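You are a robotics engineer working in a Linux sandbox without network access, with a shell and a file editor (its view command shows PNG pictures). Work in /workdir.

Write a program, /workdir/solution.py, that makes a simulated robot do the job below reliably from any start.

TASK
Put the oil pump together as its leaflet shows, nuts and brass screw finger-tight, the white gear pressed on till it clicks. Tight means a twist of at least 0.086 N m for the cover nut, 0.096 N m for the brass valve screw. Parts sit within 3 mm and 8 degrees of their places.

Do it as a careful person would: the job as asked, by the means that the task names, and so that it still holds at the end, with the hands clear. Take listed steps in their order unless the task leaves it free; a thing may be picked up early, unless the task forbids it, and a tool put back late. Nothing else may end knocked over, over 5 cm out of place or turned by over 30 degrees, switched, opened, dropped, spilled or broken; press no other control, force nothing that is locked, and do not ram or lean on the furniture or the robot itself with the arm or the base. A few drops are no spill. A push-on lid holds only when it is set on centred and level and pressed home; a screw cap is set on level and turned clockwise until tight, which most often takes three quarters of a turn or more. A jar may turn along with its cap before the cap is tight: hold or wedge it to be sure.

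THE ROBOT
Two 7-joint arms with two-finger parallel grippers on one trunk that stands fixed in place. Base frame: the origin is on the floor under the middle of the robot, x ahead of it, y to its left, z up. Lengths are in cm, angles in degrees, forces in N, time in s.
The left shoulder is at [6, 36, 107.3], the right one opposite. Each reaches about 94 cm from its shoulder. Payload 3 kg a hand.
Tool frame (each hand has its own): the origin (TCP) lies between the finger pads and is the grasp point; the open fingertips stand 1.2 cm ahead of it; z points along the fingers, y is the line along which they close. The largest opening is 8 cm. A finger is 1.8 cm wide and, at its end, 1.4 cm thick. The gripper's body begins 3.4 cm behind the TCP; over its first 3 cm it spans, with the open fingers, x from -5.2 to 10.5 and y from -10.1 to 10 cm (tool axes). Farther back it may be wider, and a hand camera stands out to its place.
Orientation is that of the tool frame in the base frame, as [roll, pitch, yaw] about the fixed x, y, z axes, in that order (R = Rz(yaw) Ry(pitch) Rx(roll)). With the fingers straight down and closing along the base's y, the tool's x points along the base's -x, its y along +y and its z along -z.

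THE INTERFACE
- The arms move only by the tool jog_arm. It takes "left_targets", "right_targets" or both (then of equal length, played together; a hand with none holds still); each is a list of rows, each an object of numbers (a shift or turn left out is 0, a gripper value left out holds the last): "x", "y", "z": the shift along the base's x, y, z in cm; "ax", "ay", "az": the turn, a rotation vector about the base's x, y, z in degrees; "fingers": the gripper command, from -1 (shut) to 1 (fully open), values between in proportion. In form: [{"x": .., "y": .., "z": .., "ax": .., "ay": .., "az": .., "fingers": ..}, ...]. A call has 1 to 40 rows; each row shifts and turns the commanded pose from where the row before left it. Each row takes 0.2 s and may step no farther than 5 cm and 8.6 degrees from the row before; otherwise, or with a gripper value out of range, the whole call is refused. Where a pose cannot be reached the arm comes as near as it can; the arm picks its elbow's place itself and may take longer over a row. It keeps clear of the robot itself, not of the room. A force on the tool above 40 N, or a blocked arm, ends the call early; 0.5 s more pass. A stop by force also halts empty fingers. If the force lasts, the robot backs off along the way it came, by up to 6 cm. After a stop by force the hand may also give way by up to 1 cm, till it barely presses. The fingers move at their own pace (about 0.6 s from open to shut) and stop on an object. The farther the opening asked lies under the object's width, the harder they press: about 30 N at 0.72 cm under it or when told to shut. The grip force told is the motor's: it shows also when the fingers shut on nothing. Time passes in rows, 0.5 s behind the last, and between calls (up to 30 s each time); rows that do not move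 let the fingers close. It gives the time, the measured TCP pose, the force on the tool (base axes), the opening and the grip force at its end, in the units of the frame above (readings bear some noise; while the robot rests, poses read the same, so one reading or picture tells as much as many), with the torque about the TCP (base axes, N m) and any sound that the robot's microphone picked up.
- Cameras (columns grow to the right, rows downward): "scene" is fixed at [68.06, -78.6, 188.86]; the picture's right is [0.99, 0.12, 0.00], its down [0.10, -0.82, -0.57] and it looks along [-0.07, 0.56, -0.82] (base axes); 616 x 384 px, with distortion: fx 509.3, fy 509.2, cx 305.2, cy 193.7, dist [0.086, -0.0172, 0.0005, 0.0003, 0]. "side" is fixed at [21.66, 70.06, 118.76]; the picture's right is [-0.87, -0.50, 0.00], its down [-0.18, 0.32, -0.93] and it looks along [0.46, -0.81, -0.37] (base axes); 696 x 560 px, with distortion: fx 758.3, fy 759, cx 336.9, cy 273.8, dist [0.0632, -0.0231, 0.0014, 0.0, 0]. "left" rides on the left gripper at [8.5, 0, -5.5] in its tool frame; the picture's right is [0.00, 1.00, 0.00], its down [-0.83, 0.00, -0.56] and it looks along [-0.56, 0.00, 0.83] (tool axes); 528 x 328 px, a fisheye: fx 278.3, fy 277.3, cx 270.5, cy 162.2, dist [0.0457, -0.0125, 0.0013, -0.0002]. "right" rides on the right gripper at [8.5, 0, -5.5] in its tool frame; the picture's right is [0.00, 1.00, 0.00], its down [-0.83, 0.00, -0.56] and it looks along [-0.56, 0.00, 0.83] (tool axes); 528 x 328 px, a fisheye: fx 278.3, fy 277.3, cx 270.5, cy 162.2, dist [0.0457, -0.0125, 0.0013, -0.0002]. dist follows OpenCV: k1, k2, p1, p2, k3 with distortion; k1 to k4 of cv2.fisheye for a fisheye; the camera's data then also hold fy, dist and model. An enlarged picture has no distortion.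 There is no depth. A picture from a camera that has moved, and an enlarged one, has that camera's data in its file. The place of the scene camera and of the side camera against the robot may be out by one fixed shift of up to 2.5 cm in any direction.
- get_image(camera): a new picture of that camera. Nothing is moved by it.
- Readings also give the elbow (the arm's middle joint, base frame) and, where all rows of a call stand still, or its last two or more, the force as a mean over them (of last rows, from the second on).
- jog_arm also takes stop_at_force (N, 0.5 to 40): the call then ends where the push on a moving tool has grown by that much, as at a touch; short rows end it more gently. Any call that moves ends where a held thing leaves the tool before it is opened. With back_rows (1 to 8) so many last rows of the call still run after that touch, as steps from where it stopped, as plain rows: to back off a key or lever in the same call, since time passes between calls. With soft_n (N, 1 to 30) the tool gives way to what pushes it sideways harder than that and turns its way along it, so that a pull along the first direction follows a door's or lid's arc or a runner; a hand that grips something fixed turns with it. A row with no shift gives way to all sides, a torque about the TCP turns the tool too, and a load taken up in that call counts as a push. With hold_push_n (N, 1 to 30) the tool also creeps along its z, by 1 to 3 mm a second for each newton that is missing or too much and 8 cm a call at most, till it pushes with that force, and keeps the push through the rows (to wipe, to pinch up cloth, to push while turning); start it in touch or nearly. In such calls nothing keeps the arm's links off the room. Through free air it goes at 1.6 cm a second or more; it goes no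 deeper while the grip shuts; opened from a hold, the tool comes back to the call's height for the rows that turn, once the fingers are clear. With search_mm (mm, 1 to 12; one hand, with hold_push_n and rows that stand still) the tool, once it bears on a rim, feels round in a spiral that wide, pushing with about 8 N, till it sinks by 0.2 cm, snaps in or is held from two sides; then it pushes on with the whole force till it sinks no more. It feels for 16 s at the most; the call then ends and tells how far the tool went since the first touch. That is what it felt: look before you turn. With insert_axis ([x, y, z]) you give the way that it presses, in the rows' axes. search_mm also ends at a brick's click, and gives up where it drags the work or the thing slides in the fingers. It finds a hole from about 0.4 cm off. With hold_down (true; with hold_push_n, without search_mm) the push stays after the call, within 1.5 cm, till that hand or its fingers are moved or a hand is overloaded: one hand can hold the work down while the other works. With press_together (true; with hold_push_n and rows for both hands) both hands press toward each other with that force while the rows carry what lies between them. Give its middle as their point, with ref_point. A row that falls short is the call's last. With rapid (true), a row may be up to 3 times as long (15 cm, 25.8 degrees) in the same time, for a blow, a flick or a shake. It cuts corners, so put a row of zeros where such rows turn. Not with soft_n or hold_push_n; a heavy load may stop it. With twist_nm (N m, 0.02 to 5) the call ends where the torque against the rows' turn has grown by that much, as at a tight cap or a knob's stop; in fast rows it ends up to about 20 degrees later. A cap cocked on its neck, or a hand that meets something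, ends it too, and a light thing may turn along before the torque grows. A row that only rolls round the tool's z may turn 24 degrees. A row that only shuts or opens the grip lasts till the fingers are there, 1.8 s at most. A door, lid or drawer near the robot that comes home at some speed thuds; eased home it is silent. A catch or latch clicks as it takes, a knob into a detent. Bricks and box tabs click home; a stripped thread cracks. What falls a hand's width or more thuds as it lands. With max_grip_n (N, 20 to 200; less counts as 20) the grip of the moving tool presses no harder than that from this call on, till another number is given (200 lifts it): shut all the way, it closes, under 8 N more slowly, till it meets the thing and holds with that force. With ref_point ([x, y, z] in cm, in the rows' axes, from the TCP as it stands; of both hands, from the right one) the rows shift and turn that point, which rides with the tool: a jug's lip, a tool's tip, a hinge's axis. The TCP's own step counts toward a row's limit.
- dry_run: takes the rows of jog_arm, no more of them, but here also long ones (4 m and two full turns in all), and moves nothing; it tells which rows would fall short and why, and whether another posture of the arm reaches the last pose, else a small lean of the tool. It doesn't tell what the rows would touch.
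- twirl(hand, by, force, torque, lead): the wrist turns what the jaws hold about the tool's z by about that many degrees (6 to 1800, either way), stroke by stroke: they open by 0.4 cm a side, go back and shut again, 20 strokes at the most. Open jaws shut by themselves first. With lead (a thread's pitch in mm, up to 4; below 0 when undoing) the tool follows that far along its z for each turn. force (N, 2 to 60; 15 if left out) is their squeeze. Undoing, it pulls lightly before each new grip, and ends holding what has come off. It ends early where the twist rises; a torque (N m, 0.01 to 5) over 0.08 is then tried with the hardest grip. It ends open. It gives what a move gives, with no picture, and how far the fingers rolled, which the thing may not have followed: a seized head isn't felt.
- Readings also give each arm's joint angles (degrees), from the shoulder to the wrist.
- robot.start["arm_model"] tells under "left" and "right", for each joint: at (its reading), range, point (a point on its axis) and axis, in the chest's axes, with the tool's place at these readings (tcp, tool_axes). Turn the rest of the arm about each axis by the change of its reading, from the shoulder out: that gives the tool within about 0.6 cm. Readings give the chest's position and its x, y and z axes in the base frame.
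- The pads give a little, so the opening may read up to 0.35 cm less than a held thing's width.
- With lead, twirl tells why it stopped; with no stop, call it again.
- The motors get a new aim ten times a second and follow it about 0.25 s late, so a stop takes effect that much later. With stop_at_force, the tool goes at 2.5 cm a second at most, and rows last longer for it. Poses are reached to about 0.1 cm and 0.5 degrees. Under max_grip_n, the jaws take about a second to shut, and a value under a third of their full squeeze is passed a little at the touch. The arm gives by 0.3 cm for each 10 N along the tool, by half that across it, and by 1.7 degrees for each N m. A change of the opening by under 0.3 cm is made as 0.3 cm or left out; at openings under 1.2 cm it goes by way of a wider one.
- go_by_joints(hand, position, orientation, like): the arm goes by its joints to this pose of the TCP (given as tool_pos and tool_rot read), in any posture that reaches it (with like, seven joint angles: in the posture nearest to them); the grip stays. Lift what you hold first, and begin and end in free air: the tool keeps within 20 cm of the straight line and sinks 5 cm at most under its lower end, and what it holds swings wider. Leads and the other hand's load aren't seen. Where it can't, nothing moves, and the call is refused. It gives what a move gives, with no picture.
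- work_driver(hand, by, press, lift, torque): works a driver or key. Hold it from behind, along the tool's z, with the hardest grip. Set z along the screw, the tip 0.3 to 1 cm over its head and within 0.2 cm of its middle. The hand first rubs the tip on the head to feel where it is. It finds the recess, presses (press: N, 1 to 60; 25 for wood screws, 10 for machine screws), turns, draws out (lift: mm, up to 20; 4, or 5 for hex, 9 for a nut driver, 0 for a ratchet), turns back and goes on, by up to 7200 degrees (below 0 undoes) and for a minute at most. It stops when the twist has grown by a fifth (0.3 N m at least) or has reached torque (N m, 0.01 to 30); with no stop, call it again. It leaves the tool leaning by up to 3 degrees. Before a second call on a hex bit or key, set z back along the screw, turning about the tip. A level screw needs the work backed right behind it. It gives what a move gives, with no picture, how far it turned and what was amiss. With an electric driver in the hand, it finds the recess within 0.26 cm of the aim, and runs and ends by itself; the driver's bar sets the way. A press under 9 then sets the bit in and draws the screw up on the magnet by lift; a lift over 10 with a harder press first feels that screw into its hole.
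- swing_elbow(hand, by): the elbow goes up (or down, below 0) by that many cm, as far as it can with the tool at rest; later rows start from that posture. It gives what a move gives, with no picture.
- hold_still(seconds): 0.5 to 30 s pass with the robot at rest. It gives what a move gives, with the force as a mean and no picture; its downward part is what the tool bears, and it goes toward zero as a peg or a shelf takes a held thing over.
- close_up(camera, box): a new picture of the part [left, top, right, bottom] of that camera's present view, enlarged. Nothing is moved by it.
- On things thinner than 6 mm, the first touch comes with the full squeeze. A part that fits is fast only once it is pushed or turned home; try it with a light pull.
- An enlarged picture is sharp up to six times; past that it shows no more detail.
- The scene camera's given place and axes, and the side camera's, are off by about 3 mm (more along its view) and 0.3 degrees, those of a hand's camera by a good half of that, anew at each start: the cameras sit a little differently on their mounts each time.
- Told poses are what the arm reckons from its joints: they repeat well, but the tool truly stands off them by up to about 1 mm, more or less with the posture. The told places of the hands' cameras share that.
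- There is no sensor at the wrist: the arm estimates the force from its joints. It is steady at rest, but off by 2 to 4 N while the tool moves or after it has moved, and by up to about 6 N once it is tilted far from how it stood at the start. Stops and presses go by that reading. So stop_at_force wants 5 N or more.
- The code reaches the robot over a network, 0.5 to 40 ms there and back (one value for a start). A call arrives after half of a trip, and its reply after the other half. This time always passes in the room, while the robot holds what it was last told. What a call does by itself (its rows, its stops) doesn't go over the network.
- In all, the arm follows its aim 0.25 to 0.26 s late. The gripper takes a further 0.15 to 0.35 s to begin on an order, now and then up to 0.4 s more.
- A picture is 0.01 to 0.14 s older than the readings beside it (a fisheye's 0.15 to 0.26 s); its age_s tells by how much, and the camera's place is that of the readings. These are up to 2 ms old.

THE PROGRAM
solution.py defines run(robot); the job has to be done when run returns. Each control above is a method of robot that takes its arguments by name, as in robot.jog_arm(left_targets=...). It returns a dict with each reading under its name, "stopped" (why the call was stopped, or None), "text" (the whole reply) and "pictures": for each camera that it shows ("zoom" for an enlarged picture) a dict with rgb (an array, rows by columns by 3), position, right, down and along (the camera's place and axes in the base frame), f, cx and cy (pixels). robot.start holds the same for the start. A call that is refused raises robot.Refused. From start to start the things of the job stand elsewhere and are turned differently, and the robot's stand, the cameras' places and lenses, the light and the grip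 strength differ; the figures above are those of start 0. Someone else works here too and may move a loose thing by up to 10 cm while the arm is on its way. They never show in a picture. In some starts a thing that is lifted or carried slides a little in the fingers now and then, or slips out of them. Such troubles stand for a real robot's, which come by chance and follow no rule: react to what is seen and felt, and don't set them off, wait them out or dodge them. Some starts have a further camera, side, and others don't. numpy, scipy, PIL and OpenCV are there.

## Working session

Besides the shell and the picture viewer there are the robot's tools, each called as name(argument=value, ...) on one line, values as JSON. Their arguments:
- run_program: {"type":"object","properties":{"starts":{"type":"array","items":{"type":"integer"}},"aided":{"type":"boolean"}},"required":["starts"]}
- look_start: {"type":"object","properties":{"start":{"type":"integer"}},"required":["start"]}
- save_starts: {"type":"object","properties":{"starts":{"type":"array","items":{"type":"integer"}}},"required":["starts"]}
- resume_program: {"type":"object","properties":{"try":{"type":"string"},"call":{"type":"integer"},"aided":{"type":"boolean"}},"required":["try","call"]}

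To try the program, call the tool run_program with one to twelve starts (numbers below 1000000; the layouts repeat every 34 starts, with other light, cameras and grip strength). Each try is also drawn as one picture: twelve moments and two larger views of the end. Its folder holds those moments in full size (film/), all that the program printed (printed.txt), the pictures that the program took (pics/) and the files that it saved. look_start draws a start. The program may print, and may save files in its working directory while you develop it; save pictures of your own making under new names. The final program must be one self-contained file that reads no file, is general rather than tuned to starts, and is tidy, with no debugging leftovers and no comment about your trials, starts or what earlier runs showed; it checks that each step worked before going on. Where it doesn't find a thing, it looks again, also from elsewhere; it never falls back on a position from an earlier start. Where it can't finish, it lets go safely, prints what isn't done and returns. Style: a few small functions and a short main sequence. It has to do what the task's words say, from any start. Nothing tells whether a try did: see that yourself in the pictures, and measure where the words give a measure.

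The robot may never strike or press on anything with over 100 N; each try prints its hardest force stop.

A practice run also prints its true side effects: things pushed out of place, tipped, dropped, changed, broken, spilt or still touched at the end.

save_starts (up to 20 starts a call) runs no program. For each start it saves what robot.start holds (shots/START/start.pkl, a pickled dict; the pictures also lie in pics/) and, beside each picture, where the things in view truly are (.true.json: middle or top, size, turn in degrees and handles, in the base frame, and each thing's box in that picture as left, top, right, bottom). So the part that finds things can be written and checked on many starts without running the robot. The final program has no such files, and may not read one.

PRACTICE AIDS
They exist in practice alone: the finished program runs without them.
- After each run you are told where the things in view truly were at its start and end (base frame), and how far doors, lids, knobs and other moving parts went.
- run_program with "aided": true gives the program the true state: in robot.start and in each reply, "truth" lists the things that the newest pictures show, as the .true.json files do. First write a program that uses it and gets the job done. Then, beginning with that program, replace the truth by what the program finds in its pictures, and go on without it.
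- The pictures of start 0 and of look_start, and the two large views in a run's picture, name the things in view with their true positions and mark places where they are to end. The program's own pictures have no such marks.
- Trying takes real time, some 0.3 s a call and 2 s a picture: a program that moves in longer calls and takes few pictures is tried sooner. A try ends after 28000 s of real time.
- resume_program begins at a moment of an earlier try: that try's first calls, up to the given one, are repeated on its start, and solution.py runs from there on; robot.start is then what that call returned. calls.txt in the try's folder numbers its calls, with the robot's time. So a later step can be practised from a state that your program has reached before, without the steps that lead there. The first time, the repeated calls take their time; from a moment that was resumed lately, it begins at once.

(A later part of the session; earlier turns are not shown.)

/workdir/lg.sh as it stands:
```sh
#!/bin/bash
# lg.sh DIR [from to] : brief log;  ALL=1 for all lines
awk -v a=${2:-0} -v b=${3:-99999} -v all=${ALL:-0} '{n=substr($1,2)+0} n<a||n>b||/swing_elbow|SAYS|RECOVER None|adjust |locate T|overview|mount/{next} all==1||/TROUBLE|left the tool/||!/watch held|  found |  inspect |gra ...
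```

```bash
cd /workdir && ls && ls runs | tail -20 && ALL=1 ./lg.sh 030_start36 | grep "EMPTY\|FULL\|CONFIRM\|measure\|draw\|strokes\|TIGHT\|TROUBLE" | head -60
```

```text
ba.py
base.py
build.py
core.py
dev.py
e1.py
e10.py
e11.py
e12.py
e13.py
e14.py
e15.py
e16.py
e17.py
e18.py
e19.py
e2.py
e20.py
e21.py
e22.py
e23.py
e24.py
e25.py
e26.py
e27.py
e28.py
e29.py
e3.py
e30.py
e31.py
e32.py
e33.py
e34.py
e35.py
e36.py
e37.py
e4.py
e5.py
e6.py
e7.py
e8.py
e9.py
ed.py
fit1.py
fit2.py
fit3.py
fit4.py
lay.py
lg.sh
lib.py
log.txt
m.py
mk.sh
mont.py
mounts0.pkl
moves.txt
mv.sh
o1
o2
pics
r1.pkl
r2.pkl
runs
shots
showstarts.py
showstarts2.py
sm.sh
solution.py
src
src_old1
src_old2
src_old3
src_old4
start0
starts.txt
v
025_start18
025_start32
025_start7
026_start18
027_start18
027_start23
027_start24
027_start29
027_start30
027_start31
028_start35
028_start36
028_start49
028_start52
028_start53
028_start58
028_start64
028_start65
029_start36
030_start36
#594 t1042 EMPTY
#597 t1049 measure 5.05 h0 > 5.70 h-0 True 0.61 body [-0.03 0.02 0.03] -2.4
#597 t1049 CONFIRM True [ 0. -5. 5.7] h-0.0 t0.0
#641 t1113 measure 5.05 h-60 > 5.05 h-60 False 0.13 body [-0.03 0.03 -0.01] -2.4
#641 t1113 FULL
#644 t1119 measure 5.05 h0 > 1.64 h-0 True 0.67 body [-0.01 0.06 0.04] -2.5
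#644 t1119 CONFIRM True [ 0. -5. 1.64] h-0.0 t0.0
#644 t1119 EMPTY
#647 t1121 measure 5.05 h0 > 4.77 h0 True 0.71 body [-0.03 -0.01 0.03] -2.5
#647 t1121 CONFIRM True [ 0. -5. 4.77] h0.2 t0.0
#668 t1157 measure 5.05 h-60 > 5.05 h-60 False 0.42 body [-0.03 0.04 -0.02] -2.4
#668 t1157 FULL
#671 t1162 measure 5.05 h0 > 4.67 h0 True 0.75 body [-0.01 0.03 0.05] -2.5
#671 t1162 CONFIRM True [ 0. -5. 4.67] h0.3 t0.0
#710 t1232 draw [80.8 5.93 75.15] h-2.9 t0.2 > [78.82 6.52 75.19] h-14.4 t0.2
#710 t1232 strokes left [-0. 0. 2.13] y0 l0 ((-60), (-140))
#713 t1238 measure 5.77 h10 > 5.76 h10 True 0.84 body [-0.06 0.01 0.05] -14.5
#715 t1240 measure 5.76 h10 > 5.78 h10 True 0.83 body [-0.01 -0. -0.05] -14.6
#730 t1278 measure 5.68 h85 > 5.68 h85 True 0.75 body [-0.01 0.08 -0.06] -14.8
#741 t1307 measure 5.57 h145 > 5.57 h144 True 0.76 body [-0.01 -0.09 -0. ] -14.6
#753 t1339 measure 5.47 h-155 > 5.47 h-155 True 0.71 body [-0.1 -0.1 0.05] -14.9
#765 t1371 measure 5.37 h-95 > 5.37 h-95 True 0.68 body [ 0.04 -0.13 0.03] -14.8
#770 t1381 measure 5.35 h-155 > 5.34 h-156 True 0.70 body [0.03 0.08 0. ] -15.1
#778 t1391 measure 5.32 h145 > 5.32 h145 True 0.72 body [-0.04 -0.01 -0.05] -15.3
#787 t1403 measure 5.30 h85 > 5.30 h86 True 0.71 body [ 0.01 0.01 -0.02] -15.4
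#792 t1411 TIGHT [ 0. -5. 5.29] h46.0 t0.0 61 2.02 [0.09, -0.02, 0.25]
#794 t1412 measure 5.29 h46 > 5.29 h40 True 0.74 body [-0.01 0.07 0.03] -15.6
#797 t1419 TIGHT [ 0. -5. 5.29] h40.2 t0.0 75 2.05 [-0.03, 0.0, 0.35]
#799 t1421 measure 5.29 h40 > 5.26 h40 True 0.81 body [ 0. -0.05 0.03] -15.6
```

```bash
cd /workdir && wc -l src/*.py && cat mk.sh && cat build.py && cat src/g_job.py
```

```text
  195 src/a_geom.py
  182 src/b_vision.py
   55 src/c2_list.py
   41 src/c_parts.py
  132 src/d_motion.py
  143 src/e_bench.py
  176 src/f_plan.py
  454 src/g_job.py
   49 src/t1.py
   31 src/t2.py
   27 src/t3.py
   21 src/t4.py
   55 src/t5.py
   11 src/t6.py
   15 src/t7.py
   10 src/t8.py
   27 src/t_common.py
  106 src/t_dev.py
 1730 total
#!/bin/bash
cd /workdir; python3 build.py a_geom b_vision c_parts c2_list d_motion e_bench f_plan g_job t_dev
[ -n "$1" ] && sed -i "s|^RESUME=None|RESUME='/workdir/$1'|" solution.py
[ -n "$Q" ] && sed -i "s|^QUICK=False|QUICK=True|" solution.py
true
import sys
parts=sys.argv[1:]
open('/workdir/solution.py','w').write(''.join(open(f'/workdir/src/{p}.py').read() for p in parts))
compile(open('/workdir/solution.py').read(),'solution.py','exec')


# ---------------------------------------------------------------- moving about the bench and looking for the parts

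class Scout:
    """Moves one hand at a time over the bench and keeps track of what is there."""

    def __init__(self, robot):
        self.hands = [Hand(robot, side) for side in ('left', 'right')]
        self.hand, self.bench = self.hands[1], Bench()
        self.load = self.held = None    # the part in the hand, and its pose in the tool's frame
        self.tries, self.mishaps = 0, (Trouble, robot.Refused)
        for hand in self.hands:
            hand.fingers(8)
            hand.move(hand.home, step=4.5)
            hand.calibrate()

    def planner(self, part):
        return Planner(self.bench, part, self.hands, whim=self.tries)

    def use(self, hand):
        if hand is not self.hand:
            self.travel(self.hand.home)
            self.hand = hand

    def travel(self, goal):
        """Goes up, across and down, no higher than it takes to clear everything."""
        hand = self.hand
        path = np.array([hand.pose] + glide(hand.pose, goal, 2))
        if self.bench.mat is not None:
            points = [PALM, finger_points(hand.width)]
            if self.load:
                points.append(carry(self.held, self.load.shape.rims[::5, :3]))
            gaps = Relief(self.bench.things(self.load)).gap(carry(path, np.concatenate(points)), 12)
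            z = np.maximum(path[:, 2, 3], maximum_filter1d(path[:, 2, 3] + 1.2 - gaps, 3))
            path[:, 2, 3] = np.minimum(np.maximum.accumulate(z), np.maximum.accumulate(z[::-1])[::-1])
        if apart(path[0], hand.pose) > .1:
            hand.go(path[0], step=1.5)
        hand.go(*path[1:], *[goal] * bool(apart(path[-1], goal) > .1))
        hand.raise_elbow()
        if apart(hand.pose, goal) > .5:
            raise Trouble(f'the {hand.side} hand falls short of its goal')

    def approach(self, part, tools, width, above=0, costs=0):
        """Brings a hand, opened for this width, above the handiest of these poses near the part. Gives that pose."""
        costs = costs + self.planner(part).effort(tools, width) + [[2 * (hand is not self.hand)] for hand in self.hands]
        h, k = np.unravel_index(costs.argmin(), costs.shape)
        if np.isinf(costs[h, k]):
            raise Trouble(f'there is no way to get at the {part.name}')
        self.use(self.hands[h])
        self.hand.fingers(width + PLAY)
        self.travel(raised(tools[k], above))
        return tools[k]

    def look(self, point, radius, *left_out):
        return self.hand.look(point, radius, self.bench.things(self.load, *left_out))

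    def scan(self, aside, back=0):
        """A picture of a stretch of the bench from above its front edge, and the point in its middle."""
        tool, middle = viewpoint(carry(self.bench.mat, (back - 11, aside, 25))), carry(self.bench.mat, (2, aside, 0))
        self.use(max(self.hands, key=lambda hand: hand.spare(tool)))
        self.hand.fingers(8)
        self.travel(pose((min(self.hand.spare(tool) - 2, 0) * 1.3, 0, 0)) @ tool)
        return self.look(middle, 18), middle

    def overview(self):
        """Finds the mat, the pump's body and the leaflet, first from afar and then from close by."""
        for y in (-6, 10, -22, 2):
            self.travel(viewpoint((40, y, 113), 0, 8))
            if self.bench.locate(self.hand.look((72, y, MAT), 45)):
                self.bench.adjust(self.scan(0)[0])
                return self.bench.find_body([self.look(self.bench.body[:3, 3], 10)], coarse=.5)
        raise Trouble('the mat, the pump body or the leaflet is not in sight')

    def survey(self):
        """Looks for all loose parts anew, from other places for each try and again if one is missing."""
        bench = self.bench
        loose = sorted((part for part in bench.parts if not part.fitted), key=lambda part: -part.shape.size)
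        for part in loose:
            part.pose = None
            if part.shape is SHAFT:
                bench.fixtures = []
        for attempt in (self.tries, self.tries + 1):
            back, aside = ((0, 0), (5, 4), (-5, -5), (9, -3))[attempt % 4]
            pictures = []
            for y in (-10, -30, 10, 30):
                view, middle = self.scan(aside + y, back)
                span = middle[1] + np.array((-30 if y == -30 else -12, 30 if y == 30 else 12))
                spots = bench.spots(view, middle, span) + bench.perches(view) * bool(attempt and abs(y) == 10)
                pictures += [(self.look(spot, 6), spot) for spot in spots]
            self.identify(loose, pictures)
            if all(part.pose is not None for part in loose):
                break

    def identify(self, loose, pictures):
        """Finds the loose parts. The plain plunger resembles a piece of almost anything, so it comes last."""
        for plain, tipped, part in product((False, True), (False, True), loose):
            if part.pose is None and (part.shape is PLUNGER) == plain:
                fits, least = self.bench.candidates(part, pictures, tipped), .36 if tipped else .55
                if tipped:
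                    fits = sorted(fits + self.bench.candidates(part, pictures, False)[:1], key=lambda fit: -fit[0])
                for score, T, view in fits[:5]:
                    if tipped:
                        score, T, view = self.second_look(part, T, view)
                    if score > least:
                        least, part.pose, part.view = score, T, view
                    if least > .55:
                        break
                if part.shape is SHAFT and part.pose is not None and tilt(part.pose) < 15:
                    self.bench.fixtures = [(HOLDER, part.pose)]

    def second_look(self, part, T, first):
        """Checks a doubtful fit from close by and from another side."""
        middle = carry(T, part.shape.middle)
        tools = np.array([tool_at(middle + (0, 0, up), yaw, lean)
                          for yaw, lean, up in product(range(-90, 91, 15), (-10, 0, 10, 20), (7, 12))])
        alike = unit(carry(tools, CAMERA[:3, 3:].T)[:, 0] - middle) @ unit(first.eye - middle)
        try:
            self.approach(part, tools, 7, costs=20 * np.abs(alike - .88) + (tools[:, 2, 3] - middle[2]) / 2)
        except Trouble:
            return 0, T, first
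        view = self.look(middle, 3 + part.shape.size / 2, part)
        guesses = [pose(further * unit(middle - first.eye)) @ T for further in (0, -.6, .6, -1.2, 1.2)]
        T = best_fit(part.shape, guesses, [first, view], LOOSE, .2)[1]
        return min(agreement(part.shape, T, v) for v in (first, view)) * self.bench.possible(part, T), T, view

    def inspect(self, part):
        """Finds the part again from where the hand is now; tells whether it lies as was thought."""
        old, shape = part.pose, part.shape
        spot = carry(old, shape.middle)
        view = self.look(spot, 2.5 + shape.size / 2, part)
        spot[2] = carry(old, shape.rims[:, :3])[:, 2].min() + .05
        self.bench.adjust(view)
        fits = [self.bench.match(part, view, spot, False)]
        if part.view:
            T = best_fit(shape, [old], [part.view, view], LOOSE if tilt(old) > 5 else FLAT, .2)[1]
            fits.append(((agreement(shape, T, view) + .15) * self.bench.possible(part, T), T))
        if max(score for score, _ in fits) < .5:
            fits.append(self.bench.match(part, view, spot, True))
        score, T = max(fits, key=lambda fit: fit[0])
        if score > .45 and shape is SHAFT and abs(askew := wrap(heading(T) - heading(self.bench.mat), 90)) < 12:
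            T = T @ spin(-askew)    # its holder has it square to the mat; its mirror flats show little
        part.pose, part.view = part.alike(T, old) if score > .45 else None, view
        if part.pose is None:
            raise Trouble(f'the {part.name} is not where it was')
        return apart(old, part.pose) < .8


# ---------------------------------------------------------------- handling the parts

class Fitter(Scout):
    def take(self, part):
        """Picks the part up, and gives the plan that the grasp was chosen for."""
        for _ in range(4):
            plan = self.planner(part).fetch()
            self.use(plan.hand)
            self.hand.fingers(plan.width + PLAY)
            self.travel(raised(part.pose @ plan.grasp, 4))
            if self.inspect(part) and self.planner(part).allows(plan):
                self.grasp(part, plan)
                return plan
        raise Trouble(f'the {part.name} does not stay where it is')

    def grasp(self, part, plan):
        hand, shape, tool = self.hand, part.shape, part.pose @ plan.grasp
        hand.go(raised(tool, 3), step=1)
        touched = not hand.move(tool, step=.4, stop_at_force=8) or hand.pose[2, 3] > tool[2, 3] + .12
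        if touched:
            hand.go(raised(hand.pose, .1), free=False)
        if hand.pose[2, 3] > tool[2, 3] + .45:
            raise Trouble(f'something is in the way of the {part.name}')
        view = self.look(carry(part.pose, shape.middle), 1.5 + shape.size / 2, part)
        rocking = .3 if tilt(part.pose) < 5 else 3
        T = best_fit(shape, [part.pose], [part.view, view], (.2, .2, .15, rocking, rocking, 3))[1]
        if best_fit(shape, [T], [view], (.05, .05, .05, 1, 1, 1), .05)[0] < .4:
            raise Trouble(f'the {part.name} is not between the fingers')
        tool = T @ plan.grasp
        hand.settle(raised(tool, touched * max(hand.pose[2, 3] - tool[2, 3], 0)), .1)
        hand.fingers(0, max_grip_n=part.grip)
        if not .68 * plan.width < hand.width < plan.width + .25:
            raise Trouble(f'the fingers did not close on the {part.name} as they should')
        self.load, self.held, part.pose, part.view = part, inv(hand.pose) @ T, T, None
        hand.go(raised(hand.pose, 2.5), step=1)

    def let_go(self):
        """Opens the fingers a little and rises clear."""
        self.load = None
        self.hand.go(raised(self.hand.pose, 3), step=1, opening=self.hand.width + PLAY)

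    def lower(self, depth):
        """Goes straight down, and on after a touch while that gets it further. Gives how far it falls short."""
        hand = self.hand
        level = hand.pose[2, 3] - depth
        for _ in range(5):
            before = hand.pose[2, 3]
            if hand.move(raised(hand.pose, level - before), step=.12, stop_at_force=6) or before - hand.pose[2, 3] < .06:
                break
        return hand.pose[2, 3] - level

    def set_down(self, goal):
        part, hand = self.load, self.hand
        self.travel(raised(goal, 1.5) @ inv(self.held))
        self.lower(1.5)
        T = hand.pose @ self.held
        upright = np.abs(T[2, 2]) > .7
        part.pose = pose((*carry(T, part.shape.middle)[:2], MAT), (0, 0, heading(T))) if upright else T
        self.let_go()

    def watch(self, earlier=()):
        """Sees how the part sits in the hand, and where the body is below it."""
        shape, hand, slack = self.load.shape, self.hand, (.15, .15, .01, 3, 1, 1)
        view = self.look((carry(self.bench.body, (*self.load.seat[:2], self.load.mouth)) + hand.pose[:3, 3]) / 2, 5.5)
        fits = [best_fit(shape, [hand.pose @ self.held], [view], slack, .15, view.camera)]
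        was, now = carry(hand.pose @ self.held, shape.middle), carry(fits[0][1], shape.middle)
        upward = UP - unit(now - view.eye) * unit(now - view.eye)[2]
        slide = (now - was) @ upward / max(upward @ upward, .1)
        if abs(slide) > .13:    # a shift in the picture may be a slide up or down in the fingers
            slid = pose(view.point(view.pixels(now), was[2] + slide) - now) @ fits[0][1]
            fits.append(best_fit(shape, [slid], [view], slack, .05, view.camera))
        score, T = max(fits, key=lambda fit: fit[0])
        if score < .35:
            raise Trouble(f'the {self.load.name} has slipped')
        self.held = inv(hand.pose) @ T
        view.covers.append((shape, T))
        self.bench.find_body([view, *earlier])
        return view

    def put_in(self, part, seat):
        """Lines the part up over its place by sight and lowers it in."""
        hand, bench = self.hand, self.bench

        def tool(height):
            return bench.body @ raised(seat, part.mouth + height - part.seat[2]) @ inv(self.held)

        for aside in (0, .1, -.1):
            self.travel(tool(3.5))
            above = [self.watch()]
            for height in (1.7, .6):
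                hand.go(tool(height), step=.4, stop_at_force=8)
                self.watch(above)
            hand.settle(pose(carry(spin(heading(hand.pose @ DOWN)), (aside, 0, 0))) @ tool(.25), .035)
            beyond = 0 if part.two_way else .3
            if self.lower(part.mouth + .25 - part.entered + beyond) - beyond < .2:
                return
            hand.go(raised(hand.pose, 2), step=.5)
        raise Trouble(f'the {part.name} does not go in')

    def press(self, part):
        """Pushes the part on, a little more each time, till it clicks."""
        hand, clicked = self.hand, False
        for _ in range(14):
            stopped = not hand.move(raised(hand.aim, -.15), free=False)
            clicked = 'snap' in str(hand.reply.get('heard'))
            if stopped or clicked:
                break
        hand.move(hand.pose, free=False)
        if not clicked:
            raise Trouble(f'the {part.name} does not click')

    def turn(self, part, angle, **options):
        """Turns the nut or screw clockwise along its thread."""
        hand, body = self.hand, self.bench.body
        sunk = raised(part.pose, -min(part.pitch * angle / 360, part.pose[2, 3] - part.seat[2])) @ spin(-angle)
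        hand.go(body @ sunk @ inv(body @ part.pose) @ hand.aim, free=False, max_grip_n=part.grip, **options)
        part.pose = sunk
        if hand.width < .75 * part.holds[0][1]:
            raise Trouble(f'the {part.name} is not between the fingers')

    def resists(self, part, angle):
        """Grips the flats and turns by small steps. Tells whether the part is so tight that it spreads the jaws,
        which takes a twist of about 0.14 N m."""
        hand = self.hand
        hand.fingers(0, max_grip_n=part.grip)
        flats = hand.width
        if flats >= part.holds[0][1]:
            part.pose = part.pose @ spin(17)    # the jaws met its corners
            return False
        for step in np.diff(np.r_[0:angle - 5:20, angle]):
            before = part.pose
            self.turn(part, step)
            if hand.width > flats + .08:
                part.pose = before
                return True
        return False

    def measure(self, part, earlier=()):
        """Sees where the body is and how the part sits in it. Gives the picture and whether the part shows in it."""
        bench = self.bench
        view = self.look(carry(bench.place(part), part.shape.middle), 5)
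        bench.find_body([view, *earlier], part)
        covers, view.covers = view.covers, view.covers[:1] + bench.things(part)
        guesses = [bench.body @ raised(part.pose, z - part.pose[2, 3]) @ spin(turned)
                   for z in (part.pose[2, 3], part.seat[2]) for turned in ((0, 20, -20) if part.pitch else (0,))]
        slack = (.03, .03, .3, .3, .3, 8) if part.pitch else (.07, .07, .3, 1, 1, 8)
        fits = [refine(part.shape, T, [view], slack) for T in guesses]
        score, T = max(((agreement(part.shape, T, view), inv(bench.body) @ T) for T in fits), key=lambda fit: fit[0])
        view.covers = covers
        if score > .45:
            part.pose = pose((*part.seat[:2], T[2, 3])) @ spin(heading(T))
        return view, score > .45

    def draw_near(self, screw):
        """Slides the pump a little way toward the robot by its valve, unless a hand can stand upright over that."""
        bench, valve = self.bench, pose(carry(self.bench.body, (*VALVE, 0)))
        upright = valve @ tool_at((0, 0, TOWER + 2), 0)
        nearest = max(self.hands, key=lambda hand: hand.spare(upright))
        shift = (bench.first + 3.5 * unit(nearest.shoulder - bench.first) - bench.body[:3, 3]) * (1, 1, 0)
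        if nearest.spare(upright) < 1 < np.linalg.norm(shift):
            tools = valve @ np.array([grip(TOWER - 1.3, *way) for way in product(range(-90, 91, 5), range(0, 36, 5))])
            tool = self.approach(screw, tools, 2.75, 4)
            self.hand.go(tool, step=.4, stop_at_force=8)
            self.hand.fingers(0, max_grip_n=200)
            self.hand.go(pose(shift) @ self.hand.pose, step=.25)
            self.let_go()
            self.overview()

    def tighten(self, part):
        """Turns the nut or screw on, stroke by stroke, till it has twice been found tight."""
        hand, grasp, first, last = self.planner(part).strokes()
        opening, tight = part.holds[0][1] + PLAY, 0

        def yaw():
            return first - (first - heading(self.bench.place(part)) - 30) % 60

        def start():
            return pose(self.bench.place(part)[:3, 3]) @ spin(yaw()) @ grasp

        def far():
            return part.pose[2, 3] > part.seat[2] + .08

        self.use(hand)
        hand.fingers(opening)
        self.travel(raised(start(), 4))
        above = self.measure(part)[0]
        hand.go(raised(start(), 1.5), step=1)
        if not self.measure(part, [above])[1]:
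            return
        hand.go(raised(start(), 1.2), start(), step=.3, stop_at_force=8)
        for _ in range(22):
            hand.settle(start(), .05)
            if not far():
                tight += self.resists(part, yaw() - last)
                if tight == 2:
                    return self.let_go()
                hand.go(start(), free=False, opening=opening)
            for _ in range(400 // (first - last)):
                if far():
                    self.turn(part, yaw() - last, opening=0)
                    hand.go(start(), free=False, opening=opening)
            self.measure(part)
        raise Trouble(f'the {part.name} does not get tight')

    def confirm(self, part):
        """Looks from several sides, or down the bore, whether the part is in its place."""
        above = self.bench.place(part)[:3, 3] + (0, 0, 8)
        for near in (0, -60, 60):
            yaws = (near, near - 15, near + 15)
            if part.sinks:
                tools = [viewpoint(above + (0, 0, 6), 2 * yaw, lean) for yaw in yaws for lean in (-15, -25)]
            else:
                tools = [tool_at(above, yaw, lean) for yaw in yaws for lean in range(-10, 41, 10)]
            with suppress(Trouble):
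                self.approach(part, np.array(tools), 3)
                part.view, seen = self.measure(part)
                if seen:
                    return True
        return False

    def check(self, part):
        """Sees that the part is down on its seat; the plunger and the spring just sink out of sight."""
        seen = self.measure(part)[1]
        if (seen or not part.sinks) and not ((seen or self.confirm(part)) and part.down):
            raise Trouble(f'the {part.name} is not down on its seat')
        part.pose[2, 3] = part.seat[2]

    def fetch(self, part):
        """Takes the part up so that it can go in, if need be by way of the mat. Gives its pose at the seat."""
        for _ in range(4):
            plan = self.take(part)
            if plan.direct:
                return plan.goal
            self.set_down(plan.goal)
        raise Trouble(f'the {part.name} can not be taken so that it goes in')

    def fit(self, part):
        """One try at a step of the leaflet."""
        if part.pose is None:
            raise Trouble(f'the {part.name} is not in sight')
        if not part.fitted:
            seat = self.fetch(part)
            self.put_in(part, seat)
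            if part.shape is GEAR:
                self.press(part)
            part.pose, part.fitted = raised(seat, part.entered - part.seat[2]), True
            if part.pitch:
                self.turn(part, 30)
            self.let_go()
        if part.shape is SCREW:
            self.draw_near(part)
        if part.pitch:
            self.tighten(part)
        self.check(part)

    def release(self):
        """Puts back what the hand still carries, and lets go. What it lost over its place may have fallen in."""
        hand, part = self.hand, self.load
        hand.rest()
        if part and not part.fitted:
            if hand.width > .5:
                hand.go(raised(hand.pose, 3), step=.5)
                return self.set_down(part.pose)
            T = inv(self.bench.body) @ hand.pose @ self.held
            if np.hypot(*T[:2, 3] - part.seat[:2]) < 2:
                part.pose, part.fitted = pose((*part.seat[:2], part.entered)) @ spin(heading(T)), True
        self.let_go()

    def recover(self, part):
        """Gets ready for a try, trusting nothing that was seen before."""
        if self.tries:
            self.release()
        self.overview()
        if not (part.fitted and self.confirm(part)):
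            part.fitted = False
            self.survey()
        elif not part.down and not part.pitch:
            part.pose, part.fitted = self.bench.place(part), False    # it has to come off again

    def complete(self, part):
        """Does a step of the leaflet, with new tries after any trouble; tells whether it is done."""
        for self.tries in range(6):
            try:
                if self.tries or part.pose is None:
                    self.recover(part)
                self.fit(part)
                return True
            except self.mishaps as trouble:
                print(f'{part.name}: {trouble}')
        return False

    def withdraw(self):
        for act in (self.release, lambda: self.travel(self.hand.home)):
            try:
                act()
            except self.mishaps as trouble:
                print(trouble)


def run(robot):
    fitter = Fitter(robot)
    undone = list(fitter.bench.parts)
    while undone and fitter.complete(undone[0]):
        undone.pop(0)
    fitter.withdraw()
    print('Not done: ' + ', '.join(part.name for part in undone) if undone else 'The oil pump is assembled.')
```

```bash
cd /workdir && cat src/a_geom.py src/b_vision.py
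```

```text
from contextlib import suppress
from dataclasses import dataclass
from functools import cached_property, lru_cache
from itertools import product

import cv2
import numpy as np
from scipy.ndimage import maximum_filter1d
from scipy.spatial.transform import Rotation

# ---------------------------------------------------------------- poses (4 x 4, cm and degrees)

UP = np.array([0., 0., 1.])


def pose(at=(0, 0, 0), turn=(0, 0, 0)):
    """The pose at a point, turned by a rotation vector."""
    T = np.eye(4)
    T[:3, :3] = cv2.Rodrigues(np.radians(np.array(turn, float)))[0]
    T[:3, 3] = at
    return T


def spin(degrees):
    return pose(turn=(0, 0, degrees))


def raised(T, by):
    return pose((0, 0, by)) @ T


def inv(T):
    return np.linalg.inv(T)


def carry(T, points):
    """The points as they lie when their frame is at the pose, or at each of many poses."""
    return np.asarray(points) @ T[..., :3, :3].swapaxes(-1, -2) + (T[:3, 3] if T.ndim == 2 else T[:, None, :3, 3])


def turn_between(A, B):
    """The rotation vector, in base axes, that turns A into B."""
    return Rotation.from_matrix(B[:3, :3] @ A[:3, :3].T).as_rotvec(degrees=True)


def apart(A, B):
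    """How far two poses differ, in cm; twenty degrees count as one."""
    return np.linalg.norm(A[:3, 3] - B[:3, 3]) + np.linalg.norm(turn_between(A, B)) / 20


def tilt(T):
    return np.degrees(np.arccos(np.clip(T[..., 2, 2], -1, 1)))


def heading(T):
    return np.degrees(np.arctan2(T[..., 1, 0] - T[..., 0, 1], T[..., 0, 0] + T[..., 1, 1]))


def wrap(degrees, period=360):
    return (degrees + period / 2) % period - period / 2


def unit(v):
    return v / np.maximum(np.linalg.norm(v, axis=-1, keepdims=True), 1e-9)


def lattice(*axes):
    return np.stack(np.meshgrid(*axes, indexing='ij'), -1)


# ---------------------------------------------------------------- shapes, built of bevelled prisms

ANGLES = np.radians(np.arange(360))
RAYS = np.stack([np.cos(ANGLES), np.sin(ANGLES)], 1)


def disc(diameter):
    return np.full(360, diameter / 2)


def polygon(sides, across_flats):
    """A regular polygon with a flat facing x."""
    return across_flats / 2 / np.cos(wrap(ANGLES, 2 * np.pi / sides))


def hull(*circles):
    """The convex hull of circles (x, y, radius)."""
    support = np.max([RAYS @ (x, y) + r for x, y, r in circles], 0)
    return np.min(support / np.maximum(RAYS @ RAYS.T, 1e-6), 1)


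def slab(x, y, corner=0.):
    return hull(*[(i * (x / 2 - corner), j * (y / 2 - corner), corner) for i in (-1, 1) for j in (-1, 1)])


def lobed(count, *harmonics):
    """An outline with one of its lobes toward x."""
    return sum(a * np.cos(k * count * ANGLES) for k, a in enumerate(harmonics))


class Prism:
    """An outline (its radius at each degree) drawn out along z: a solid, or a hole in the solids."""

    def __init__(self, radii, z0, z1, bevel=(0, 0), at=(0, 0), hole=False):
        self.radii, self.z0, self.z1, self.bevel, self.hole = radii, z0, z1, bevel, hole
        self.at = np.array(at, float)
        self.outline = radii[:, None] * RAYS + self.at
        self.tangent = unit(np.roll(self.outline, -1, 0) - np.roll(self.outline, 1, 0))
        self.normal = self.tangent[:, ::-1] * (1, -1)
        self.slant = (-1 if hole else 1) / np.maximum((self.normal * RAYS).sum(1), .5)

    def contains(self, p, slack):
        inside = (p[:, 2] > self.z0 - slack) & (p[:, 2] < self.z1 + slack)
        if inside.any():
            x, y, z = (p[inside] - (*self.at, 0)).T
            i = np.rint(np.degrees(np.arctan2(y, x))).astype(int) % 360
            cut = np.maximum(np.maximum(self.z0 + self.bevel[0] - z, z - self.z1 + self.bevel[1]), 0)
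            slant = self.slant[i]
            inside[inside] = np.sqrt(x * x + y * y) < self.radii[i] - cut * slant + slack * np.abs(slant)
        return inside

    def rims(self, spacing):
        """Points and tangents along the edges of both ends."""
        run = np.cumsum(np.linalg.norm(self.outline - np.roll(self.outline, 1, 0), axis=1))
        i = np.unique(np.searchsorted(run, np.arange(0, run[-1], spacing)))
        low, high = self.bevel
        for z, cut in sorted({(self.z0, low), (self.z0 + low, 0), (self.z1 - high, 0), (self.z1, high)}):
            xy = self.outline[i] - (cut * self.slant[i])[:, None] * RAYS[i]
            yield np.c_[xy, np.full(len(i), z), self.tangent[i], np.zeros(len(i))]

    def flanks(self, eye, spacing):
        """Points and tangents along the lines where the side turns away from the eye."""
        facing = np.einsum('ij,ij->i', eye[:2] - self.outline, self.normal) > 0
        z = np.arange(self.z0 + self.bevel[0] + spacing / 2, self.z1 - self.bevel[1], spacing)
        for x, y in self.outline[1:][facing[1:] != facing[:-1]]:
            yield z[:, None] * (0, 0, 1, 0, 0, 0) + (x, y, 0, 0, 0, 1)


class Shape:
    """Solid prisms less the holes that follow them, and further edges given as lines (from, to)."""

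    def __init__(self, *prisms, spacing=.1, lines=()):
        self.prisms, self.spacing = prisms, spacing
        rims = [rim for p in prisms for rim in p.rims(spacing)]
        for a, b in np.array(lines, float):
            count = int(np.linalg.norm(b - a) / spacing) + 1
            rims.append(np.c_[np.linspace(a, b, count), np.tile(unit(b - a), (count, 1))])
        self.rims = np.concatenate(rims)
        self.box = np.array([self.rims[:, :3].min(0), self.rims[:, :3].max(0)])
        self.middle, self.size = self.box.mean(0), np.ptp(self.box, axis=0).max()
        self.radius = np.linalg.norm(self.box[1] - self.middle)

    def contains(self, points, slack=-.012):
        inside = np.zeros(len(points), bool)
        for p in self.prisms:
            if p.hole:
                inside[inside] = ~p.contains(points[inside], -slack)
            else:
                inside |= p.contains(points, slack)
        return inside

    def hides(self, points, eye):
        way = unit(eye - points) + 1e-9
        walls = (self.box[:, None] - points) / way
        near, far = walls.min(0).max(1).clip(.04), walls.max(0).min(1)
        hidden = near < far
        if hidden.any():
            steps = near[hidden, None] + (far - near)[hidden, None] * (np.arange(14) / 13) ** 2
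            rays = points[hidden, None] + way[hidden, None] * steps[..., None]
            hidden[hidden] = self.contains(rays.reshape(-1, 3)).reshape(-1, 14).any(1)
        return hidden

    def edges(self, eye, stride=1):
        """The edge points and tangents seen from the eye, all in the shape's own frame."""
        flanks = [line for p in self.prisms for line in p.flanks(eye, self.spacing)]
        edges = np.concatenate([self.rims] + flanks)[::stride]
        return edges[~self.hides(edges[:, :3], eye)]


class Assembly:
    """Shapes that are fixed to each other, each given with its pose."""

    def __init__(self, members):
        self.members = members

    def edges(self, eye, stride=1):
        found = []
        for shape, T in self.members:
            edges = shape.edges(carry(inv(T), eye), stride)
            edges = np.c_[carry(T, edges[:, :3]), edges[:, 3:] @ T[:3, :3].T]
            for other, C in self.members:
                if C is not T:
                    edges = edges[~other.hides(carry(inv(C), edges[:, :3]), carry(inv(C), eye))]
            found.append(edges)
        return np.concatenate(found)


# ---------------------------------------------------------------- fitting shapes to pictures

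class View:
    """An enlarged (distortion-free) picture with its camera's pose and the shapes that stand in the way."""

    def __init__(self, picture, camera, covers=()):
        self.camera = camera
        self.f, self.centre = picture['f'], np.array([picture['cx'], picture['cy']])
        self.rgb, self.covers = picture['rgb'], list(covers)

    @lru_cache(4)
    def gradients(self):
        smooth = cv2.GaussianBlur(np.sqrt(self.rgb.astype(np.float32) + 6), (0, 0), .9)
        return [cv2.Sobel(smooth, -1, *d, scale=1 / 8) for d in ((1, 0), (0, 1))]

    @property
    def eye(self):
        return self.camera[:3, 3]

    def pixels(self, points):
        p = (points - self.eye) @ self.camera[:3, :3]
        return self.f * p[..., :2] / p[..., 2:] + self.centre

    def point(self, pixel, z):
        """The point at height z that is seen at this pixel."""
        ray = self.camera[:3, :3] @ np.r_[(pixel - self.centre) / self.f, 1]
        return self.eye + ray * (z - self.eye[2]) / ray[2]

    def sample(self, image, points):
        return cv2.remap(image, self.pixels(points).astype(np.float32), None, cv2.INTER_LINEAR)

    def scale(self, point):
        """Pixels to the centimetre at this point."""
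        return self.f / np.linalg.norm(point - self.eye)

    def sees(self, points):
        pixels = self.pixels(points)
        seen = ((pixels > 3) & (pixels < np.array(self.rgb.shape[1::-1]) - 4)).all(1)
        seen &= (points - self.eye) @ self.camera[:3, 2] > 0
        rays = unit(points - self.eye)
        for shape, T in self.covers:
            way = carry(T, shape.middle) - self.eye
            behind = seen & ((rays @ way) ** 2 > way @ way - shape.radius ** 2)
            if behind.any():
                back = inv(T)
                seen[behind] = ~shape.hides(carry(back, points[behind]), carry(back, self.eye))
        return seen

    def edges(self, shape, T, stride=1, whole=False):
        """The points of the shape's visible edges, their pixels and their normals in the picture."""
        edges = shape.edges(carry(inv(T), self.eye), stride)
        points, tangents = carry(T, edges[:, :3]), edges[:, 3:] @ T[:3, :3].T
        pixels = self.pixels(points)
        along = unit(self.pixels(points + .01 * tangents) - pixels)
        seen = slice(None) if whole else self.sees(points)
        return points[seen], pixels[seen], along[seen, ::-1] * (1, -1)

    def patch(self, shape, T):
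        """The pixels within the shape's outer bounds."""
        mask, points = np.zeros(self.rgb.shape[:2], np.uint8), carry(T, shape.rims[:, :3])
        if ((points - self.eye) @ self.camera[:3, 2]).min() > 1:
            cv2.fillConvexPoly(mask, cv2.convexHull(self.pixels(points).astype(np.int32)), 1)
        return mask > 0

    def tint(self, shape, T):
        r, g, b = self.rgb[self.patch(shape, T)].T + 4.
        shares = {'blue': np.mean((b > 1.4 * r) & (b > 1.15 * g)), 'brass': np.mean(np.minimum(r, g) > 1.5 * b), None: .36}
        return max(shares, key=shares.get)

    def tensor(self):
        gx, gy = self.gradients()
        return [(a * b).sum(2) for a, b in ((gx, gx), (gy, gy), (gx, gy))]

    @cached_property
    def gaps(self):
        """For each of eight directions, how far each pixel is from an edge that runs that way."""
        xx, yy, xy = self.tensor()
        angle, steep = np.arctan2(2 * xy, xx - yy) / 2, np.sqrt(xx + yy) * 100
        least = max(10, 2.5 * np.median(steep))
        slopes = [(steep * part(angle)).astype(np.int16) for part in (np.cos, np.sin)]
        lines = cv2.Canny(*slopes, least, 1.6 * least, L2gradient=True) > 0
        others = [~lines | (np.abs(wrap(np.degrees(angle) - k * 22.5, 180)) > 20) for k in range(8)]
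        return np.uint8([cv2.distanceTransform(np.uint8(other), cv2.DIST_L2, 3).clip(0, 255).round() for other in others])

    def corners(self, blur):
        """How strongly edges of different directions meet near each pixel."""
        xx, yy, xy = (cv2.GaussianBlur(t, (0, 0), blur) for t in self.tensor())
        return np.sqrt(((xx + yy) / 2 - np.hypot((xx - yy) / 2, xy)).clip(0))

    def crossings(self, pixels, normals, reach):
        """The offsets and strengths of the picture's edges that cross each normal."""
        s = np.arange(-int(reach) - 2, int(reach) + 3, dtype=float)
        at = (pixels[:, None] + s[:, None] * normals[:, None]).astype(np.float32)
        gx, gy = (cv2.remap(g, at, None, cv2.INTER_LINEAR) for g in self.gradients())
        nx, ny = normals[:, :1, None], normals[:, 1:, None]
        across, along = np.linalg.norm(gx * nx + gy * ny, axis=2), np.linalg.norm(gx * ny - gy * nx, axis=2)
        a, g, b = across[:, :-2], across[:, 1:-1], across[:, 2:]
        peak = (g > a) & (g >= b) & (g > 2 * along[:, 1:-1])
        return s[1:-1] + peak * .5 * (a - b) / np.minimum(a - 2 * g + b, -1e-6), peak * g ** 2 / (g ** 2 + .15 ** 2)


def agreement(shape, T, view):
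    """How much of the shape's outline the picture shows, with all directions counting alike: 0 to 1."""
    _, pixels, normals = view.edges(shape, T)
    if len(pixels) < 5:
        return 0
    offsets, strengths = view.crossings(pixels, normals, 4)
    hits = (strengths * np.exp(-.5 * (offsets / 1.3) ** 2)).max(1)
    direction = (np.degrees(np.arctan2(*normals.T)) // 30).astype(int) % 6
    weights = 1 / (np.bincount(direction)[direction] + .03 * len(hits))
    return hits @ weights / max(weights.sum(), 2.2) * len(hits) / (len(hits) + 20)


def pulls(offsets, strengths, moved, width):
    """Where the nearby edges draw each outline point, and how surely."""
    w = strengths * np.exp(-.5 * ((offsets - moved[:, None]) / width) ** 2)
    total = w.sum(1)
    return (w * offsets).sum(1) / (total + 1e-9), total / (total + .15)


def refine(shape, T, views, slack, coarse=.1, frame=np.eye(4)):
    """Slides the shape onto the pictures' edges, which at first draw it from about coarse (cm). It may
    stray from its pose by about slack: cm along and degrees about the frame's x, y and z."""
    prior, axes, firmness = T, frame[:3, :3], np.diag(1 / np.array(slack, float) ** 2)
    for blur in [coarse / 2 ** k for k in range(5) if coarse / 2 ** k > .02] + [0]:
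        rows = []
        for view in views:
            points, pixels, normals = view.edges(shape, T, 2 if blur > .04 else 1)
            if len(points):
                width = max(blur * view.scale(T[:3, 3]), .9)
                moves = [np.tile(a, (len(points), 1)) for a in axes.T]
                moves += [np.radians(np.cross(a, points - T[:3, 3])) for a in axes.T]
                J = np.stack([((view.pixels(points + .01 * m) - pixels) * normals).sum(1) * 100 for m in moves], 1)
                rows.append((J, width, *view.crossings(pixels, normals, 3 * width)))
        strayed, step = np.r_[T[:3, 3] - prior[:3, 3], turn_between(prior, T)].reshape(2, 3) @ axes, np.zeros(6)
        for _ in range(8):
            A, b = firmness.copy(), -firmness @ strayed.ravel()
            for J, width, offsets, strengths in rows:
                aim, sure = pulls(offsets, strengths, J @ step, width)
                weighted = J.T * sure / (10 * width ** 2)
                A, b = A + weighted @ J, b + weighted @ aim
            step = np.linalg.solve(A, b)
        T = pose(T[:3, 3] + axes @ step[:3], axes @ step[3:]) @ pose(-T[:3, 3]) @ T
    return T


def best_fit(shape, poses, views, slack, coarse=.1, frame=np.eye(4)):
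    """The best score and pose reached from any of the poses. As one ring is easily taken for the next, it
    also tries from just above and below in the last picture."""
    def best(starts, blur, bonus):
        fits = [refine(shape, T, views, slack, blur, frame) for T in starts]
        return max(((np.mean([agreement(shape, T, v) for v in views]) + bonus, T) for T in fits), key=lambda f: f[0])

    first = best(poses, coarse, 0)
    down, normal = views[-1].camera[:3, 1], frame[:3, 2]
    shift = .18 * unit(down - normal * (normal @ down))
    return max(first, best([poses[0], pose(shift) @ first[1], pose(-shift) @ first[1]], .04, -.03), key=lambda f: f[0])


def search(shape, poses, view, reach, blur, taken=()):
    """Shifts the shape across the picture from each pose, by up to reach, heedless of the edges of things
    that are taken already. Gives the best places first."""
    scale = view.scale(poses[0][:3, 3])
    step = max(1, int(blur * scale))
    n = int(reach * scale / step) + 1
    near = np.exp(-.5 * (view.gaps[:, ::step, ::step] / (blur * scale)) ** 2)
    for thing in taken:
        near[:, view.patch(*thing)[::step, ::step]] = .2
    near = np.pad(near, ((0, 0), (2 * n, 2 * n), (2 * n, 2 * n)), constant_values=.2)
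    windows = np.lib.stride_tricks.sliding_window_view(near, (2 * n + 1, 2 * n + 1), (1, 2))
    found = []
    for T in poses:
        _, pixels, normals = view.edges(shape, T, len(shape.rims) // 250 + 1, whole=True)
        column, row = (np.rint(pixels / step).astype(int) + n).clip(0, np.array(windows.shape[2:0:-1]) - 1).T
        direction = np.rint(np.degrees(np.arctan2(normals[:, 1], normals[:, 0])) / 22.5).astype(int) % 8
        scores = windows[direction, row, column].mean(0)
        shift = (np.array(np.unravel_index(scores.argmax(), scores.shape))[::-1] - n) * step
        middle = carry(T, shape.middle)
        found.append((scores.max(), pose(view.point(view.pixels(middle) + shift, middle[2]) - middle) @ T))
    return [T for _, T in sorted(found, key=lambda f: -f[0])]
```

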